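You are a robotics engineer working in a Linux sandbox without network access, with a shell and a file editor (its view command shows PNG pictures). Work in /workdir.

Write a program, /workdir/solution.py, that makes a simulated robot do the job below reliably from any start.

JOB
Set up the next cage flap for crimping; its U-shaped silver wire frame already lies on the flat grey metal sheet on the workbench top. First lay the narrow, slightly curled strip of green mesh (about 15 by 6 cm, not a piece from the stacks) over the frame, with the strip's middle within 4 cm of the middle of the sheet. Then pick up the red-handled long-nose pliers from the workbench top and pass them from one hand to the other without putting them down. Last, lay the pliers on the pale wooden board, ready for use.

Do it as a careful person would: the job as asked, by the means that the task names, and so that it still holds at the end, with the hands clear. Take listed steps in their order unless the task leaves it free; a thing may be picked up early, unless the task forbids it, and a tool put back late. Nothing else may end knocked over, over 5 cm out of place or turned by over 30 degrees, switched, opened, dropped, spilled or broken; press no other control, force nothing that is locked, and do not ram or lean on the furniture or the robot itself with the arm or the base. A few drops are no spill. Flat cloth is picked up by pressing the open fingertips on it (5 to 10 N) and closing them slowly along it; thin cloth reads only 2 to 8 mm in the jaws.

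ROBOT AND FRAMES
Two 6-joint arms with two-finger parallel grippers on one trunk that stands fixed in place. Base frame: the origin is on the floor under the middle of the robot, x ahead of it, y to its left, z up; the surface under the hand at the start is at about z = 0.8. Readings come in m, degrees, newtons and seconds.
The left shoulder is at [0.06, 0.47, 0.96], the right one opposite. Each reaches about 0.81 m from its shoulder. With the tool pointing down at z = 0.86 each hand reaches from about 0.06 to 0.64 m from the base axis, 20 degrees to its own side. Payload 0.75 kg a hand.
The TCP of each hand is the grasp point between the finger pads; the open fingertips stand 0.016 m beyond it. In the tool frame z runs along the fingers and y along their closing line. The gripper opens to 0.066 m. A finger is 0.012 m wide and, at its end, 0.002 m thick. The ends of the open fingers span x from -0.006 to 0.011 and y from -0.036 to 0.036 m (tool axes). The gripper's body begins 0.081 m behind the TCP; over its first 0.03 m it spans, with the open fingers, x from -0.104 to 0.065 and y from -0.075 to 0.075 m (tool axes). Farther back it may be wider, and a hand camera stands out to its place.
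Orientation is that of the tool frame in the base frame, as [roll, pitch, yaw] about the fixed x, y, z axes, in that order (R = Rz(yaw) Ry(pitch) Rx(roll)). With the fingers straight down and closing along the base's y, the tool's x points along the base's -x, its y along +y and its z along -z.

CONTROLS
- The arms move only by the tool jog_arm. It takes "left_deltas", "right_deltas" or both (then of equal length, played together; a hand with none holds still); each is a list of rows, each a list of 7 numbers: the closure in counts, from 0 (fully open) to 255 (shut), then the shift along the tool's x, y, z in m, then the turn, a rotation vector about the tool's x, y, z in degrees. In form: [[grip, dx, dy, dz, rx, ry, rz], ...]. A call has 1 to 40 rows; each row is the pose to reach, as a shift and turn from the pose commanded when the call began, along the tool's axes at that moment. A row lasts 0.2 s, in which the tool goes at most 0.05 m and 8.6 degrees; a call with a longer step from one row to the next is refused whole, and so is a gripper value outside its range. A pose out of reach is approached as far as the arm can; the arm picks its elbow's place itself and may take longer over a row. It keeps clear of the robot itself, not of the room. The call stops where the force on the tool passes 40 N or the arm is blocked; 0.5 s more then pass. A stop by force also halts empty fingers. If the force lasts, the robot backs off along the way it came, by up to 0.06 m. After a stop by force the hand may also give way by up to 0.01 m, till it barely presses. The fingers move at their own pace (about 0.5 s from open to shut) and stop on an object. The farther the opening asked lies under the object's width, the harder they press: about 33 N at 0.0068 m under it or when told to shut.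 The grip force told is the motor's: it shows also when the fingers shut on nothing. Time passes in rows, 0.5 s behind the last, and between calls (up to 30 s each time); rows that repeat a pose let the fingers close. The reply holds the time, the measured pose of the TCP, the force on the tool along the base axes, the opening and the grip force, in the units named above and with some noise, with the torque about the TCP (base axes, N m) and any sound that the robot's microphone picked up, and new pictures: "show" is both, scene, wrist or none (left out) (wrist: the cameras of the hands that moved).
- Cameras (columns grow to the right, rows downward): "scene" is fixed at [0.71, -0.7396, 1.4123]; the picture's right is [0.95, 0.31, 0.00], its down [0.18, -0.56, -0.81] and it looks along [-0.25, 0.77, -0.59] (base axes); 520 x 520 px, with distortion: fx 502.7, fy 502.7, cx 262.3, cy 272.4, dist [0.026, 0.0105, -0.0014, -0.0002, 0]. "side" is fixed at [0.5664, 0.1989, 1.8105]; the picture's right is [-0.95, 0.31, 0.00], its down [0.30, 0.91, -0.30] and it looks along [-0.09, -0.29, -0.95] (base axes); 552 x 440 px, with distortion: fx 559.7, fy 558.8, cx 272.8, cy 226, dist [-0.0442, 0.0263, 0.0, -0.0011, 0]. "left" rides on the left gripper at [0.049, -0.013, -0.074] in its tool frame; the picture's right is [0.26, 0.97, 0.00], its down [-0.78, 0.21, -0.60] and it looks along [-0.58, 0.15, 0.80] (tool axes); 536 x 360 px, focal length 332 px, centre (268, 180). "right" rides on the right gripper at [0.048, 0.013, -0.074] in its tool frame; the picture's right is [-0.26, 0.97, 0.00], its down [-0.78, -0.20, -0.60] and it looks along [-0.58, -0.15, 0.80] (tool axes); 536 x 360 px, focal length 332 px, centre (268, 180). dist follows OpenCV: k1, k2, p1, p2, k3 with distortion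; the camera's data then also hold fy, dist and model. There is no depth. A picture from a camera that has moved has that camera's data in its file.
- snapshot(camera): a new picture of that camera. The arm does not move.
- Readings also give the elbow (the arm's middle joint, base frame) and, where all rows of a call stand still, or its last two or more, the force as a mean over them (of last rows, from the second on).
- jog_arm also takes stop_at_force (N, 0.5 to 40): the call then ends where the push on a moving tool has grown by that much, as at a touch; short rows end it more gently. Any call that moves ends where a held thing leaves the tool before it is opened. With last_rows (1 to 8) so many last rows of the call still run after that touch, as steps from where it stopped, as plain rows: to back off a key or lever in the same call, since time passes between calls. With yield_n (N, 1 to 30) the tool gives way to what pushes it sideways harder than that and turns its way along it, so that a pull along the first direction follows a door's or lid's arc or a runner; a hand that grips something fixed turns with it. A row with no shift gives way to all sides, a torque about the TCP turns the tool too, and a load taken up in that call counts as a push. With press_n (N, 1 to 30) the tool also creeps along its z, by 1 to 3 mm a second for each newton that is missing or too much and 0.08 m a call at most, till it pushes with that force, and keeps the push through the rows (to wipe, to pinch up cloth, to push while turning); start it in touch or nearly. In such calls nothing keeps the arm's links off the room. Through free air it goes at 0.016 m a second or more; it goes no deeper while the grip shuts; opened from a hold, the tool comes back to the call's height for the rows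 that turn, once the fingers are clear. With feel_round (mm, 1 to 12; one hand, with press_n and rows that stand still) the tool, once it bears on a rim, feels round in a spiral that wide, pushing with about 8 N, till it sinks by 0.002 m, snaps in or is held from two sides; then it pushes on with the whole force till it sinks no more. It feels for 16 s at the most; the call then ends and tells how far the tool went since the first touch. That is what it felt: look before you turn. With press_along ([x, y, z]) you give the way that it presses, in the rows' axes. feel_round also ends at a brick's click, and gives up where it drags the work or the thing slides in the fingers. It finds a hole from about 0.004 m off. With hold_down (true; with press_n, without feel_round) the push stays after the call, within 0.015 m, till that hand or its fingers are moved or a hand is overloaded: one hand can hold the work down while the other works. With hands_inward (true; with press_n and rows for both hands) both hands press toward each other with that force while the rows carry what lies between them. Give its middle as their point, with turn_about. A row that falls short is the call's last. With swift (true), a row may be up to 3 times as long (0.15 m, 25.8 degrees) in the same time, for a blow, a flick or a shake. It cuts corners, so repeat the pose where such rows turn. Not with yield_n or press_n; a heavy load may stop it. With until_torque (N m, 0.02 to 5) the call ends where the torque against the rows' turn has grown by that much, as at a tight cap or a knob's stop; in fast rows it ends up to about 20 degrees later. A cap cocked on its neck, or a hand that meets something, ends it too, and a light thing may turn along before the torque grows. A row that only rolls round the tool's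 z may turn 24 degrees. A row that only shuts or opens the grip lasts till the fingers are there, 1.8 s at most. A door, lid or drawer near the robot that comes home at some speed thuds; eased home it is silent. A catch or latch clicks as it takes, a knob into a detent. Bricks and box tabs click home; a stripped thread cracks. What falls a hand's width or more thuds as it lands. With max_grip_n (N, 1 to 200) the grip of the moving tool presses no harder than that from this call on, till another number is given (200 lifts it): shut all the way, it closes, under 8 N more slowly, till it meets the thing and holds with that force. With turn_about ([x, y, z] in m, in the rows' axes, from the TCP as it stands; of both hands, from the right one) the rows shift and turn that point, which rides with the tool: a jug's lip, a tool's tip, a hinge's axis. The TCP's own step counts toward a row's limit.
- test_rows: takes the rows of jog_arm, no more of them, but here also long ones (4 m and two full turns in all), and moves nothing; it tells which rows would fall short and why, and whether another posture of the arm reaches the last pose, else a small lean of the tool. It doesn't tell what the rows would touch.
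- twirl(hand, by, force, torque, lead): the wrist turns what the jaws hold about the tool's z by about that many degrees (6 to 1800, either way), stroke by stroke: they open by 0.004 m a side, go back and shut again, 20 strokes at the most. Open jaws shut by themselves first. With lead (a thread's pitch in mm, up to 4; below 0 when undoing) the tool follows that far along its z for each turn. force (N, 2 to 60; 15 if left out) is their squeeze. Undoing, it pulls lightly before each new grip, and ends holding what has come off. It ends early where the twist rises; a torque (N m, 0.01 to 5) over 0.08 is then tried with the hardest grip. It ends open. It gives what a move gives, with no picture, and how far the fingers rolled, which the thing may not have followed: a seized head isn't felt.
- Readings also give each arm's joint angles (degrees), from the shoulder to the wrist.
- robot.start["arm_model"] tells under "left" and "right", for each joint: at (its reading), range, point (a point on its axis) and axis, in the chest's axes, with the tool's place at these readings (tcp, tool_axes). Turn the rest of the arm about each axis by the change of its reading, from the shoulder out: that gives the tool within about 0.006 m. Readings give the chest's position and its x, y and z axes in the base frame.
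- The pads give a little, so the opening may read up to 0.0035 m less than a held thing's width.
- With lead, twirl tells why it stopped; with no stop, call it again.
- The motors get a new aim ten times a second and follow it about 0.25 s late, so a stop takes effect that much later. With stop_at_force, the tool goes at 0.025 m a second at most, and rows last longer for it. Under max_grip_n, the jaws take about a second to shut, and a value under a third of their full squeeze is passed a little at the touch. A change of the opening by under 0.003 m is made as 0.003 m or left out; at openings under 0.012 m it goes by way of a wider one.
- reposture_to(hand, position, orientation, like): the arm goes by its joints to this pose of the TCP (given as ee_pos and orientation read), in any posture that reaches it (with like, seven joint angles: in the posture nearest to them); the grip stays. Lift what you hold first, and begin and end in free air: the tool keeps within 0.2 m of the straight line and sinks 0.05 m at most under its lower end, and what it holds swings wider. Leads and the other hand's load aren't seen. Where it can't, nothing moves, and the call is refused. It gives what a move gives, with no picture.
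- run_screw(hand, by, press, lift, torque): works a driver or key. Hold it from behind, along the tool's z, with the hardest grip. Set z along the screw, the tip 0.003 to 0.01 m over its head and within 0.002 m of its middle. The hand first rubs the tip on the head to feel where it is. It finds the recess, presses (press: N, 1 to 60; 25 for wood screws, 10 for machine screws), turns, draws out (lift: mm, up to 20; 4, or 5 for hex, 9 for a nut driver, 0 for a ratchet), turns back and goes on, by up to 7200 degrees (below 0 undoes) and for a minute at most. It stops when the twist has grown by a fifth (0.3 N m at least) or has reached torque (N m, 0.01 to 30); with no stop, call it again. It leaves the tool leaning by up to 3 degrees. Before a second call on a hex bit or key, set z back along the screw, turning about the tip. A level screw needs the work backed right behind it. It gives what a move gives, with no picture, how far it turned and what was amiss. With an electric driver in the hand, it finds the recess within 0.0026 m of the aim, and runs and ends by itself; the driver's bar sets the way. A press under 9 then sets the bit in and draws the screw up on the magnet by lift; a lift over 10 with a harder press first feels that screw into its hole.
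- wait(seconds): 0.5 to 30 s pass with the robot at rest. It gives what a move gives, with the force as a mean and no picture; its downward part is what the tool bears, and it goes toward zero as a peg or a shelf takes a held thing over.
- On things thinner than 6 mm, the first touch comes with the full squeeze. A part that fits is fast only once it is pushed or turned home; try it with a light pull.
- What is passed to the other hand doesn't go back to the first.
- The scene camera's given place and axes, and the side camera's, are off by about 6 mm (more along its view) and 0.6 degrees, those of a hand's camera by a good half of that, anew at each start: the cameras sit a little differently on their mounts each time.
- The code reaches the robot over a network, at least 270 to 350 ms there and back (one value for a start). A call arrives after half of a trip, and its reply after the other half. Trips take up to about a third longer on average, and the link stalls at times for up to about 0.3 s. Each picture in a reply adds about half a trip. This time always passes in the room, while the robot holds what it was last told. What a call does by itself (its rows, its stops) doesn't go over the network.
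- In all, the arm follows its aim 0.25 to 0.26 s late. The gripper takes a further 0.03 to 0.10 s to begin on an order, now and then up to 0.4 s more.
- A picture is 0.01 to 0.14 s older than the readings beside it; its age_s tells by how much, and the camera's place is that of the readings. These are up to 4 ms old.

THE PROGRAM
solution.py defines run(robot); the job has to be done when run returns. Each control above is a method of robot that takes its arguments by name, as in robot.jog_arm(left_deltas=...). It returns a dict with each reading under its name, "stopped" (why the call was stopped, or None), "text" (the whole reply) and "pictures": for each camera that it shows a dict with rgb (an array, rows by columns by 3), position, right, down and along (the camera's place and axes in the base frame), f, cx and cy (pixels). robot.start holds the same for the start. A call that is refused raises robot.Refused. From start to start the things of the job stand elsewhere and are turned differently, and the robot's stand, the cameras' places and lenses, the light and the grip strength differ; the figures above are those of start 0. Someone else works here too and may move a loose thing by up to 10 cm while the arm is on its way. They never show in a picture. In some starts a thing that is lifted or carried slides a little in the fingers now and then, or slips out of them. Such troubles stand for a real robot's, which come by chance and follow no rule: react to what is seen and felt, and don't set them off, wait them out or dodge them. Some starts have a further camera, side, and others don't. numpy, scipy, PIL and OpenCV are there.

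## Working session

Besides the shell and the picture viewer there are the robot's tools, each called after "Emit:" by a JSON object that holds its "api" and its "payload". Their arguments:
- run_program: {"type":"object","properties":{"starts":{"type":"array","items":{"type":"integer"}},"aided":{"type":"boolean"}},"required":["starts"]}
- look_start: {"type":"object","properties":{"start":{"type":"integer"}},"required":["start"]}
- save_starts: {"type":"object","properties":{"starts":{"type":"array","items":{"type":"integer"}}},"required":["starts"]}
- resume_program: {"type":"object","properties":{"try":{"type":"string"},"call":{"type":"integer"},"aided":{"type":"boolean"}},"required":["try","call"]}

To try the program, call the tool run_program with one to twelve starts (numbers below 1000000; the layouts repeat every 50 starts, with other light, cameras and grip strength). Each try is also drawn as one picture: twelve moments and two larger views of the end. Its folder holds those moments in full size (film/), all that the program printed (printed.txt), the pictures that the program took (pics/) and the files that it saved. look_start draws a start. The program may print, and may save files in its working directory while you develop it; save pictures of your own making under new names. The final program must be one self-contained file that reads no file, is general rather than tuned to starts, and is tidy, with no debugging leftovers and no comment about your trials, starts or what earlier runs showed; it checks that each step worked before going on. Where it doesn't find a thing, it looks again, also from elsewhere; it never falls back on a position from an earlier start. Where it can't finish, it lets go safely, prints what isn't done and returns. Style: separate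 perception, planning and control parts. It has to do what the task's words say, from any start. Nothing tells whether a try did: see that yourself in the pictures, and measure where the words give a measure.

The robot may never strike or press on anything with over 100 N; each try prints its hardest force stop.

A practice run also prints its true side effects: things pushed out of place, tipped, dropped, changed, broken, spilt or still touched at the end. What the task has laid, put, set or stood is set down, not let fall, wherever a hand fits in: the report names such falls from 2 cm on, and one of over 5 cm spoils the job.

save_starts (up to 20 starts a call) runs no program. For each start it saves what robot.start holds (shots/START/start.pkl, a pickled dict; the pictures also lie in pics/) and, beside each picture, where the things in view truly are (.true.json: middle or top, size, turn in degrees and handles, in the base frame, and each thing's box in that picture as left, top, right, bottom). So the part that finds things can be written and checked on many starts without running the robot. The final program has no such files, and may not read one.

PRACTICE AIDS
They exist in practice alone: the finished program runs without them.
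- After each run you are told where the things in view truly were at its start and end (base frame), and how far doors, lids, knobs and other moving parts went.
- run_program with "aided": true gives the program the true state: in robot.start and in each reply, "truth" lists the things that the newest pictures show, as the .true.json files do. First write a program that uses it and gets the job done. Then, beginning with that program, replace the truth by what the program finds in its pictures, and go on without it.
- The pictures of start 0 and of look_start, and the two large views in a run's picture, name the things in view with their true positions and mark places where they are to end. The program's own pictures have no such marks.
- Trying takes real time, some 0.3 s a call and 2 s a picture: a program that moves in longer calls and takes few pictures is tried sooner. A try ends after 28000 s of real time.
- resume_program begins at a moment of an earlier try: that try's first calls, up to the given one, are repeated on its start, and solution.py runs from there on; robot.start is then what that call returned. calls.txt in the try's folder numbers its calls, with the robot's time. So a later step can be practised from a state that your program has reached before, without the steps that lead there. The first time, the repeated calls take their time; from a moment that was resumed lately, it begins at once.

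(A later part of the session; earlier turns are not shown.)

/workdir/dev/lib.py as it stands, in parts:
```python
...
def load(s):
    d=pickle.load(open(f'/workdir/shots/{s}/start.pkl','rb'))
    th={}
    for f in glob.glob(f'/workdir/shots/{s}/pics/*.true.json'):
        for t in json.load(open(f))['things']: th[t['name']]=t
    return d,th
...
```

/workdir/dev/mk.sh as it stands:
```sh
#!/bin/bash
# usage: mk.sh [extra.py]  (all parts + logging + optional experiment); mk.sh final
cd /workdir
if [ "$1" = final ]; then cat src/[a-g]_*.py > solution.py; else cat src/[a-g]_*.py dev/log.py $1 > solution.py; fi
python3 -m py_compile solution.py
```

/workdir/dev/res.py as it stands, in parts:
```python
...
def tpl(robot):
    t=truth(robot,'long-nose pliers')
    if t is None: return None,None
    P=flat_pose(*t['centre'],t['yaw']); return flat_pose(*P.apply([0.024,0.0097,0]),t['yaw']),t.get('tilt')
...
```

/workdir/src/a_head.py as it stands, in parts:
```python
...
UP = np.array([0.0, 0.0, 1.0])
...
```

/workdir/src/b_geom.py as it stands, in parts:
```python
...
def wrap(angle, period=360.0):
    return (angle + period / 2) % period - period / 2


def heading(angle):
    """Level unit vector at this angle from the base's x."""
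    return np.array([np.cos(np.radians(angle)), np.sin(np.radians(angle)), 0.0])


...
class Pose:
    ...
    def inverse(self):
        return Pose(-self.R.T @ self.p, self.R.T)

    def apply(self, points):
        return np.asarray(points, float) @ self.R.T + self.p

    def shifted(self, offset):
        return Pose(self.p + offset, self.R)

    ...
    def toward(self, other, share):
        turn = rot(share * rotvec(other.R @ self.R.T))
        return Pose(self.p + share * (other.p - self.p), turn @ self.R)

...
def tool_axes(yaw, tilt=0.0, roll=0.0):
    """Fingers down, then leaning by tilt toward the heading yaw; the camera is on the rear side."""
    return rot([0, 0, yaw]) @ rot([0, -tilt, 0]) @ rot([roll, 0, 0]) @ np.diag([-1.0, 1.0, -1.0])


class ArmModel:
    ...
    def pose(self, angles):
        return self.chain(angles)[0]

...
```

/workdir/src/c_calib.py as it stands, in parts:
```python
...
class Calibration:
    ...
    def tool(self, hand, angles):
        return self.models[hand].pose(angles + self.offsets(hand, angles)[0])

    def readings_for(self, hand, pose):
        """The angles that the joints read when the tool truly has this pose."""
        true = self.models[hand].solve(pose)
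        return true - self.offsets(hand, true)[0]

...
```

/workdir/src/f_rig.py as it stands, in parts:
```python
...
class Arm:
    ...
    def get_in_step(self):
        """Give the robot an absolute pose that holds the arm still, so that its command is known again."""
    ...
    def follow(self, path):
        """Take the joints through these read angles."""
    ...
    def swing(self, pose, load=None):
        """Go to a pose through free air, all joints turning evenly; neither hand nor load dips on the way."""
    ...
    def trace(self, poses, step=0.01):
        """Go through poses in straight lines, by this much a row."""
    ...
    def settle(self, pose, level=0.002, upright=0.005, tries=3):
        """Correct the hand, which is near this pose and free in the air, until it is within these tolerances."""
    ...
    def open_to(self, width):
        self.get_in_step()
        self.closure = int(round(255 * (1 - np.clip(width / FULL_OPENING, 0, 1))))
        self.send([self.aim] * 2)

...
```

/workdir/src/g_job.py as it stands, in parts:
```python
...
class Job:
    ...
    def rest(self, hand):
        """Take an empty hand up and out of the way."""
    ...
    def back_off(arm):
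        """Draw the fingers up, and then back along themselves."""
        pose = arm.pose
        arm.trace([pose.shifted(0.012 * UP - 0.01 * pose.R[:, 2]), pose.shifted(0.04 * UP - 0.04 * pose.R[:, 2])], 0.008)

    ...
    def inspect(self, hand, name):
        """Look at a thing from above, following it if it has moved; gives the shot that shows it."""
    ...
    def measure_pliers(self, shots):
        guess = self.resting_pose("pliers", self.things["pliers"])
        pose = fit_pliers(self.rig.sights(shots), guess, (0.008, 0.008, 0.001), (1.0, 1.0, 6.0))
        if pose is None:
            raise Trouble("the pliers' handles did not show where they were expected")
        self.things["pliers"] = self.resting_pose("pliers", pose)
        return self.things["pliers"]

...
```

```bash
cd /workdir; python3 - <<'E'
import pickle
log=pickle.load(open('/workdir/runs/031_start9/log.pkl','rb'))
last=None
for i,(n,kw,r) in enumerate(log):
    t=[t for t in r.get('truth',[]) if t['name']=='long-nose pliers']
    if t and n=='snapshot' and (t[0]['centre'],t[0]['yaw'])!=last: last=(t[0]['centre'],t[0]['yaw']); print('   ',i,*last)
    if n=='jog_arm' and kw['left_deltas'][0][0]>170 and i>45: print(i,round(66*(1-kw['left_deltas'][0][0]/255),1),len(kw['left_deltas']),r['left_width'],r['left_finger_force'],r['left_ee_pos'],(r['stopped'] or '')[:20])
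E
```

```text
    1 [0.617, 0.003, 0.807] 139.0
    28 [0.595, 0.022, 0.808] 138.0
    34 [0.614, 0.007, 0.807] 139.0
    46 [0.614, 0.006, 0.807] 140.0
47 8.8 6 0.009 3.5 [0.5313, 0.0646, 0.8162] 
    48 [0.591, 0.025, 0.807] 139.0
49 8.8 5 0.009 2.9 [0.5494, 0.0487, 0.8164] 
    54 [0.61, 0.009, 0.807] 139.0
62 12.9 2 0.013 0.1 [0.5476, 0.0514, 0.8162] 
63 8.5 2 0.0083 1.6 [0.5478, 0.0512, 0.8162] 
64 12.2 2 0.0122 0.7 [0.548, 0.0512, 0.8162] 
65 7.8 2 0.0086 0.1 [0.5481, 0.0512, 0.8161] 
66 11.4 2 0.0115 0.0 [0.5484, 0.051, 0.8162] 
67 7.0 2 0.0076 0.2 [0.5489, 0.0513, 0.8162] stopped in row 1 (le
    74 [0.627, -0.003, 0.807] 139.0
82 16.6 2 0.0169 0.1 [0.574, 0.0323, 0.8165] 
83 11.9 2 0.0119 0.1 [0.5734, 0.0318, 0.8161] 
84 15.8 2 0.0158 0.0 [0.5739, 0.0323, 0.8161] 
85 11.1 2 0.0115 2.2 [0.5734, 0.0319, 0.8162] 
87 11.1 6 0.0115 2.4 [0.551, 0.0509, 0.8165] 
    88 [0.605, 0.017, 0.807] 139.0
89 11.1 5 0.0115 2.0 [0.5705, 0.0346, 0.8165] 
    94 [0.625, 0.0, 0.807] 139.0
102 18.4 2 0.0187 0.8 [0.5727, 0.0298, 0.8162] 
103 14.0 2 0.0137 0.1 [0.5724, 0.0296, 0.8162] 
104 17.6 2 0.0176 0.0 [0.5728, 0.0302, 0.8163] 
105 13.2 2 0.0137 0.2 [0.5723, 0.0295, 0.8163] 
106 16.8 2 0.0169 0.1 [0.5728, 0.03, 0.8162] 
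107 12.4 2 0.0119 28.8 [0.5726, 0.0293, 0.8163] stopped in row 2 (le
    114 [0.624, -0.001, 0.807] 141.0
123 16.0 2 0.0158 0.1 [0.5666, 0.0332, 0.8182] 
124 11.4 2 0.0112 0.5 [0.5656, 0.0319, 0.8177] 
125 15.3 2 0.0151 0.1 [0.5655, 0.0316, 0.8177] 
126 10.6 2 0.0112 0.1 [0.5656, 0.0315, 0.8177] 
127 14.5 2 0.014 0.0 [0.5658, 0.0316, 0.8177] 
128 9.8 2 0.0101 0.6 [0.5658, 0.0315, 0.8177] 
129 13.7 2 0.014 0.1 [0.5659, 0.0314, 0.8177] 
130 9.1 2 0.0097 4.3 [0.566, 0.0314, 0.8177] 
    131 [0.632, 0.015, 0.807] 159.0
132 9.1 6 0.0097 4.6 [0.543, 0.049, 0.8209] 
    133 [0.608, 0.032, 0.809] 159.0
134 9.1 5 0.0097 4.6 [0.5613, 0.0334, 0.8186] 
    139 [0.628, 0.019, 0.807] 161.0
147 17.6 2 0.0176 0.1 [0.5636, 0.0287, 0.8178] 
148 12.9 2 0.0126 0.4 [0.5639, 0.0293, 0.8174] 
149 16.8 2 0.0166 0.0 [0.5634, 0.029, 0.817] 
150 12.2 2 0.0115 0.1 [0.5637, 0.0293, 0.8165] 
151 15.8 2 0.0158 0.0 [0.5641, 0.0295, 0.8164] 
152 11.4 2 0.0119 0.2 [0.5639, 0.0293, 0.8164] 
153 15.0 2 0.0148 0.1 [0.5636, 0.0289, 0.8165] 
154 10.6 2 0.0108 0.1 [0.5638, 0.029, 0.8165] 
155 14.2 2 0.0148 0.3 [0.5645, 0.0296, 0.8163] 
156 9.8 2 0.0097 0.1 [0.5649, 0.03, 0.8163] 
157 13.5 2 0.0137 0.0 [0.5651, 0.03, 0.8164] 
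158 9.1 2 0.0086 32.7 [0.5647, 0.0295, 0.8163] 
    159 [0.627, -0.001, 0.807] 148.0
160 9.1 6 0.0086 33.2 [0.5378, 0.0395, 0.8164] 
    161 [0.599, 0.006, 0.807] 146.0
162 9.1 5 0.0086 32.7 [0.5604, 0.03, 0.8163] 
    167 [0.622, -0.005, 0.807] 144.0
175 15.5 2 0.0158 0.4 [0.5595, 0.0289, 0.8183] 
176 11.1 2 0.0112 0.5 [0.5596, 0.028, 0.8182] 
177 14.8 2 0.0151 0.0 [0.5595, 0.0274, 0.8182] 
178 10.1 2 0.0108 2.2 [0.5595, 0.0279, 0.8182] 
    179 [0.674, 0.024, 0.807] -155.0
180 10.1 6 0.0101 0.1 [0.5362, 0.0452, 0.8185] 
182 10.1 5 0.0101 0.1 [0.5556, 0.0283, 0.8183] 
```

```bash
cd /workdir; cat > dev/e16.py <<'E'
def experiment(job,robot):
    arm=job.arms['left']; job.resting.add('right')
    arm.get_in_step(); job.back_off(arm); arm.open_to(0.066)
    for u,v,w,tilt,depth,phi in TRIALS:
        try:
            shot=job.inspect('left','pliers'); P=job.measure_pliers([shot])
            axes=tool_axes(P.yaw+180,tilt); tool=Pose(P.apply([u,v,0.002])-axes@[0.008,0,0.016],axes)
            arm.open_to(w); arm.swing(tool.shifted(0.03*UP)); arm.trace([tool.shifted(0.012*UP)],0.005); arm.settle(tool.shifted(0.012*UP),0.0015,0.004)
            P0,_=tpl(robot); arm.trace([tool.shifted(-depth*UP)],0.004); P1,t1=tpl(robot); here=arm.pose
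            print(f'u{u} w{w} d{depth} dz{(here.p-tool.p)[2]*1e3:.1f} F{job.rig.reply["left_ft_force"][2]}',P0.inverse().apply(P1.p)[:2]*1e3,round(wrap(P1.yaw-P0.yaw)),t1,end=' ')
            goal=tool.shifted(-depth*UP+0.03*heading(P.yaw+phi))
            arm.follow([job.rig.calibration.readings_for('left',tool.shifted(-depth*UP).toward(goal,k/6)) for k in range(1,7)]); P2,t2=tpl(robot); moved=P0.R.T@(arm.pose.p-here.p)
            print(f'| pull',moved*1e3,job.rig.reply["left_ft_force"][2],'nose',(P0.inverse().apply(P2.apply([u,0,0]))-[u,0,0])[:2]*1e3,round(wrap(P2.yaw-P0.yaw)),t2)
            arm.trace([arm.pose.shifted(0.03*UP)],0.006); arm.open_to(0.066)
        except Trouble as e:
            print(u,str(e)[:90]); arm.open_to(0.03); job.rest('left')
TRIALS=((0.044,0,0.0,50,0.010,0),(0.044,0,0.003,50,0.010,0),(0.044,0,0.0,50,0.02,0),(0.03,0,0.0,44,0.012,0),(0.03,0,0.004,44,0.012,30),(0.005,0,0.0,40,0.012,-30))
E
python3 dev/res.py 020_start9 dev/e16.py
```

```text
(no output)
```

Emit:
{"api": "resume_program", "payload": {"try": "020_start9", "call": 71, "aided": true}}

```text
start 9: the program ran to its end; ended at 210 s after 57 calls; force stops 2, the hardest at 40 N; side effects: none; picture: runs/032_start9/film.png
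truly, at the start (base frame, m): curled fifteen by six centimetre mesh panel middle [0.384, -0.058, 0.807], turned 57.0 degrees; zinc sheet middle [0.41, -0.23, 0.801], turned -90.0 degrees; long-nose pliers middle [0.673, -0.04, 0.807], turned 136.0 degrees; cage base board middle [0.354, 0.159, 0.807], turned 96.0 degrees; wire frame middle [0.451, -0.209, 0.803], turned -90.0 degrees; bottle cap middle [0.589, -0.431, 0.995], turned -70.0 degrees; water bottle middle [0.589, -0.431, 0.899], turned -70.0 degrees
truly, at the end (base frame, m): curled fifteen by six centimetre mesh panel middle [0.391, -0.237, 0.811], turned -13.0 degrees; zinc sheet middle [0.41, -0.23, 0.801], turned -90.0 degrees; long-nose pliers middle [0.668, -0.038, 0.807], turned 135.0 degrees; cage base board middle [0.354, 0.159, 0.807], turned 96.0 degrees; long-nose pliers handle middle [0.667, -0.069, 0.807], turned to 0.0 degrees (shut 0.0, open 30.0); row of wire tips middle [0.742, 0.09, 0.836], turned to -0.0 degrees (shut 0.0, open 120.0); row of wire tips middle [0.741, 0.091, 0.82], turned to -0.0 degrees (shut 0.0, open 120.0); row of wire tips middle [0.742, 0.091, 0.826], turned to -0.0 degrees (shut 0.0, open 120.0); row of wire tips middle [0.742, 0.09, 0.818], turned to 0.0 degrees (shut 0.0, open 120.0); row of wire ends middle [0.742, 0.095, 0.832], turned to 0.0 degrees (shut 0.0, open 100.0); spike stand middle [0.726, 0.133, 0.867], turned -90.0 degrees; mesh square middle [0.741, 0.133, 0.848], turned -90.0 degrees; mesh square middle [0.743, 0.132, 0.836], turned -91.0 degrees; mesh square middle [0.742, 0.133, 0.838], turned -91.0 degrees; mesh square middle [0.742, 0.133, 0.825], turned -90.0 degrees; mesh square middle [0.742, 0.133, 0.826], turned -90.0 degrees
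truly, parts that move: long-nose pliers handle turns from 0 (shut) to 30 (open) degrees: 0 at the start, 0 to 0 on the way, 0 at the end; row of wire tips turns from 0 (shut) to 120 (open) degrees: -0 at the start, -0 to -0 on the way, -0 at the end; row of wire tips turns from 0 (shut) to 120 (open) degrees: -0 at the start, -0 to -0 on the way, -0 at the end; row of wire ends turns from 0 (shut) to 100 (open) degrees: -0 at the start, -0 to -0 on the way, 0 at the end; row of wire tips turns from 0 (shut) to 120 (open) degrees: -0 at the start, -0 to -0 on the way, -0 at the end; row of wire ends turns from 0 (shut) to 100 (open) degrees: -0 at the start, -0 to -0 on the way, -0 at the end; row of wire tips turns from 0 (shut) to 120 (open) degrees: -0 at the start, -0 to -0 on the way, -0 at the end; row of wire tips turns from 0 (shut) to 120 (open) degrees: -0 at the start, -0 to -0 on the way, -0 at the end
u0.044 w0.0 d0.01 dz-4.8 F9.2 [0.7 0.7] 0 4 | pull [28.9  2.  -3.7] -9.1 nose [ 1.4 -0. ] 0 0
u0.044 w0.003 d0.01 dz-5.6 F7.5 [-0.5  0.3] -1 4 | pull [29.1  0.7 -3.2] -7.0 nose [6.4 0.6] 0 0
u0.044 w0.0 d0.02 dz-5.9 F11.6 [-7.4 -0. ] -2 5 | pull [30.7  1.6 -2.9] -6.8 nose [-2.6  0.3] -1 0
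0.03 the left hand was stopped: stopped in row 2 (left hand): the force on the tool passed its 
2]), pose.shifted(0.04 * UP - 0.04 * pose.R[:, 2])], 0.008)
    ~~~~~~~~~^^^^^^^^^^^^^^^^^^^^^^^^^^^^^^^^^^^^^^^^^^^^^^^^^^^^^^^^^^^^^^^^^^^^^^^^^^^^^^^^^^^^^^^^^^^^^^^^^^^^^^^^
  File "solution.py", line 1592, in g
    try: r=f(self,*a,**k)
           ~^^^^^^^^^^^^^
  File "solution.py", line 1087, in trace
    self.follow([self.calibration.readings_for(self.hand, pose) for pose in path])
    ~~~~~~~~~~~^^^^^^^^^^^^^^^^^^^^^^^^^^^^^^^^^^^^^^^^^^^^^^^^^^^^^^^^^^^^^^^^^^^
  File "solution.py", line 1063, in follow
    self.send(aims)
    ~~~~~~~~~^^^^^^
  File "solution.py", line 1049, in send
    raise Trouble(f"the {self.hand} hand was stopped: {reply['stopped'] or 'out of reach'}")
<run_path>.Trouble: the left hand was stopped: stopped in row 3 (left hand): the force on the tool passed its limit at 40 N (the readings are from after the stop); the commanded pose is now the measured one
```

```bash
cd /workdir; ls; wc -l src/*.py; cat dev/mk.sh; cat src/a_head.py src/b_geom.py
```

```text
__pycache__
dev
dump.py
m1.png
m2.png
pics
runs
shots
solution.py
src
start0
   21 src/a_head.py
  173 src/b_geom.py
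  247 src/c_calib.py
  292 src/d_see.py
  238 src/e_plan.py
  202 src/f_rig.py
  386 src/g_job.py
 1559 total
#!/bin/bash
# usage: mk.sh [extra.py]  (all parts + logging + optional experiment); mk.sh final
cd /workdir
if [ "$1" = final ]; then cat src/[a-g]_*.py > solution.py; else cat src/[a-g]_*.py dev/log.py $1 > solution.py; fi
python3 -m py_compile solution.py
"""Set up the next cage flap: mesh strip onto the wire frame, pliers hand to hand and onto the board.

The file has four parts: geometry (arm and camera models), perception, planning and control.
Lengths are in metres and angles in degrees, all in the robot's base frame.
"""
import itertools
from dataclasses import dataclass, replace
from functools import cached_property

import cv2
import numpy as np
from scipy.optimize import least_squares
from scipy.spatial.transform import Rotation

BENCH_Z = 0.80
UP = np.array([0.0, 0.0, 1.0])
HANDS = ("left", "right")


class Trouble(Exception):
    """A step did not work out; the message tells what was seen or felt."""


# ======================================================================================
# Geometry
# ======================================================================================

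def rot(vector):
    """Rotation matrix of a rotation vector given in degrees."""
    return cv2.Rodrigues(np.radians(np.asarray(vector, float)))[0]


def rotvec(matrix):
    return Rotation.from_matrix(matrix).as_rotvec(degrees=True)


def wrap(angle, period=360.0):
    return (angle + period / 2) % period - period / 2


def heading(angle):
    """Level unit vector at this angle from the base's x."""
    return np.array([np.cos(np.radians(angle)), np.sin(np.radians(angle)), 0.0])


def bearing(vector):
    return float(np.degrees(np.arctan2(vector[1], vector[0])))


@dataclass(frozen=True)
class Pose:
    p: np.ndarray
    R: np.ndarray

    def __matmul__(self, other):
        return Pose(self.p + self.R @ other.p, self.R @ other.R)

    def inverse(self):
        return Pose(-self.R.T @ self.p, self.R.T)

    def apply(self, points):
        return np.asarray(points, float) @ self.R.T + self.p

    def shifted(self, offset):
        return Pose(self.p + offset, self.R)

    def at_height(self, z):
        return Pose(np.array([self.p[0], self.p[1], z]), self.R)

    def toward(self, other, share):
        turn = rot(share * rotvec(other.R @ self.R.T))
        return Pose(self.p + share * (other.p - self.p), turn @ self.R)

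    @property
    def yaw(self):
        return bearing(self.R[:, 0])


def flat_pose(x, y, z, yaw):
    """Pose of a thing that lies level, its long axis at this yaw."""
    return Pose(np.array([x, y, z], float), rot([0, 0, yaw]))


def tool_axes(yaw, tilt=0.0, roll=0.0):
    """Fingers down, then leaning by tilt toward the heading yaw; the camera is on the rear side."""
    return rot([0, 0, yaw]) @ rot([0, -tilt, 0]) @ rot([roll, 0, 0]) @ np.diag([-1.0, 1.0, -1.0])


class ArmModel:
    """Kinematics of one arm in the angles (heading, shoulder, elbow, roll, pitch, spin)."""

    JOINTS = [0, 1, 3, 4, 5, 6]
    AXES = np.eye(3)[[2, 1, 1, 0, 1, 0]]
    FLANGE = np.array([[0.0, 0.0, 1.0], [0.0, 1.0, 0.0], [-1.0, 0.0, 0.0]])

    def __init__(self, start, hand):
        model = start["arm_model"][hand]
        chest = Pose(np.array(start["chest position"]), np.array(start["chest axes"]).T)
        shoulder, elbow, wrist = chest.apply(np.array(model["point"])[[1, 3, 5]])
        tool = chest @ Pose(np.array(model["tcp"]), np.array(model["tool_axes"]).T)
        self.shoulder = shoulder
        self.upper = np.linalg.norm(elbow - shoulder)
        self.fore = np.linalg.norm(wrist - elbow)
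        self.hand = np.linalg.norm(tool.p - wrist)
        angles = self.solve(tool)
        given_axes = np.array(model["axis"])[self.JOINTS] @ chest.R.T
        self.signs = np.sign(np.sum(self.chain(angles)[1] * given_axes, axis=1))
        self.zero = angles - self.signs * np.array(model["at"])[self.JOINTS]
        ends = self.signs[:, None] * np.array(model["range"])[self.JOINTS] + self.zero[:, None]
        self.low, self.high = ends.min(axis=1), ends.max(axis=1)

    def from_readings(self, readings, position):
        """The angles from the joints' readings, refined by the finer reading of the tool's position."""
        angles = self.signs * np.array(readings)[self.JOINTS] + self.zero
        tool, axes, points = self.chain(angles)
        levers = np.radians(np.cross(axes, tool.p - points))
        return angles + levers @ np.linalg.solve(levers.T @ levers + 1e-6 * np.eye(3), position - tool.p)

    def to_readings(self, angles):
        readings = np.zeros(7)
        readings[self.JOINTS] = (angles - self.zero) * self.signs
        return readings

    def chain(self, angles):
        """The tool's pose, and the direction of and a point on each joint's axis."""
        links = (0.0, self.upper, self.fore, 0.0, 0.0, self.hand)
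        R, p, axes, points = np.eye(3), self.shoulder, [], []
        for axis, angle, link in zip(self.AXES, angles, links):
            axes.append(R @ axis)
            points.append(p)
            R = R @ rot(axis * angle)
            p = p + link * R[:, 0]
        return Pose(p, R @ self.FLANGE), np.array(axes), np.array(points)

    def pose(self, angles):
        return self.chain(angles)[0]

    def slack(self, pose):
        """How much farther the wrist could go from the shoulder than this pose asks."""
        wrist = pose.p - self.hand * pose.R[:, 2]
        return self.upper + self.fore - np.linalg.norm(wrist - self.shoulder)

    def solve(self, pose):
        """Elbow-up angles of a pose; of one out of reach, those of the arm stretched toward it."""
        w = pose.p - self.hand * pose.R[:, 2] - self.shoulder
        cosine = (w @ w - self.upper ** 2 - self.fore ** 2) / (2 * self.upper * self.fore)
        elbow = np.arccos(np.clip(cosine, -1, 1))
        shoulder = -np.arctan2(w[2], np.hypot(w[0], w[1])) - np.arctan2(
            self.fore * np.sin(elbow), self.upper + self.fore * np.cos(elbow))
        arm = np.array([bearing(w), np.degrees(shoulder), np.degrees(elbow)])
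        m = (rot([0, 0, arm[0]]) @ rot([0, arm[1] + arm[2], 0])).T @ pose.R @ self.FLANGE.T
        wrist = [np.arctan2(m[1, 0], -m[2, 0]), np.arccos(np.clip(m[0, 0], -1, 1)),
                 np.arctan2(m[0, 1], m[0, 2])]
        return np.r_[arm, np.degrees(wrist)]

    def in_range(self, angles, margin):
        return bool(np.all(angles > self.low + margin) and np.all(angles < self.high - margin))


class View:
    """A picture together with the pose of the camera that took it."""

    def __init__(self, picture, pose=None):
        self.rgb = np.ascontiguousarray(picture["rgb"])
        self.focal = np.array([picture["f"], picture.get("fy", picture["f"])])
        self.centre = np.array([picture["cx"], picture["cy"]])
        self.dist = np.array(picture.get("dist", np.zeros(5)), float)
        if pose is None:
            u, _, vt = np.linalg.svd(np.array([picture[k] for k in ("right", "down", "along")]).T)
            pose = Pose(np.array(picture["position"], float), u @ vt)
        self.pose = pose

    def project(self, points):
        """Pixels of points; those behind the camera or far to its side get pixels off the picture."""
        c = (np.asarray(points, float) - self.pose.p) @ self.pose.R
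        flat = np.clip(c[..., :2] / np.maximum(c[..., 2:], 1e-4), -2, 2)
        if self.dist.any():
            k1, k2, p1, p2, k3 = self.dist
            x, y = flat[..., 0], flat[..., 1]
            r2 = np.minimum(x * x + y * y, 1.0)
            radial = 1 + r2 * (k1 + r2 * (k2 + r2 * k3))
            flat = np.stack([x * radial + 2 * p1 * x * y + p2 * (r2 + 2 * x * x),
                             y * radial + p1 * (r2 + 2 * y * y) + 2 * p2 * x * y], axis=-1)
        return flat * self.focal + self.centre

    def rays(self, pixels):
        """Unit vectors from the camera through pixels."""
        flat = cv2.undistortPoints(((pixels - self.centre) / self.focal)[:, None], np.eye(3), self.dist)
        rays = np.c_[flat[:, 0], np.ones(len(pixels))] @ self.pose.R.T
        return rays / np.linalg.norm(rays, axis=1, keepdims=True)

    def sample(self, image, points):
        """The image's values where a 2-D array of points appears; zero off the picture."""
        return cv2.remap(image, self.project(points).astype(np.float32), None, cv2.INTER_LINEAR)
```

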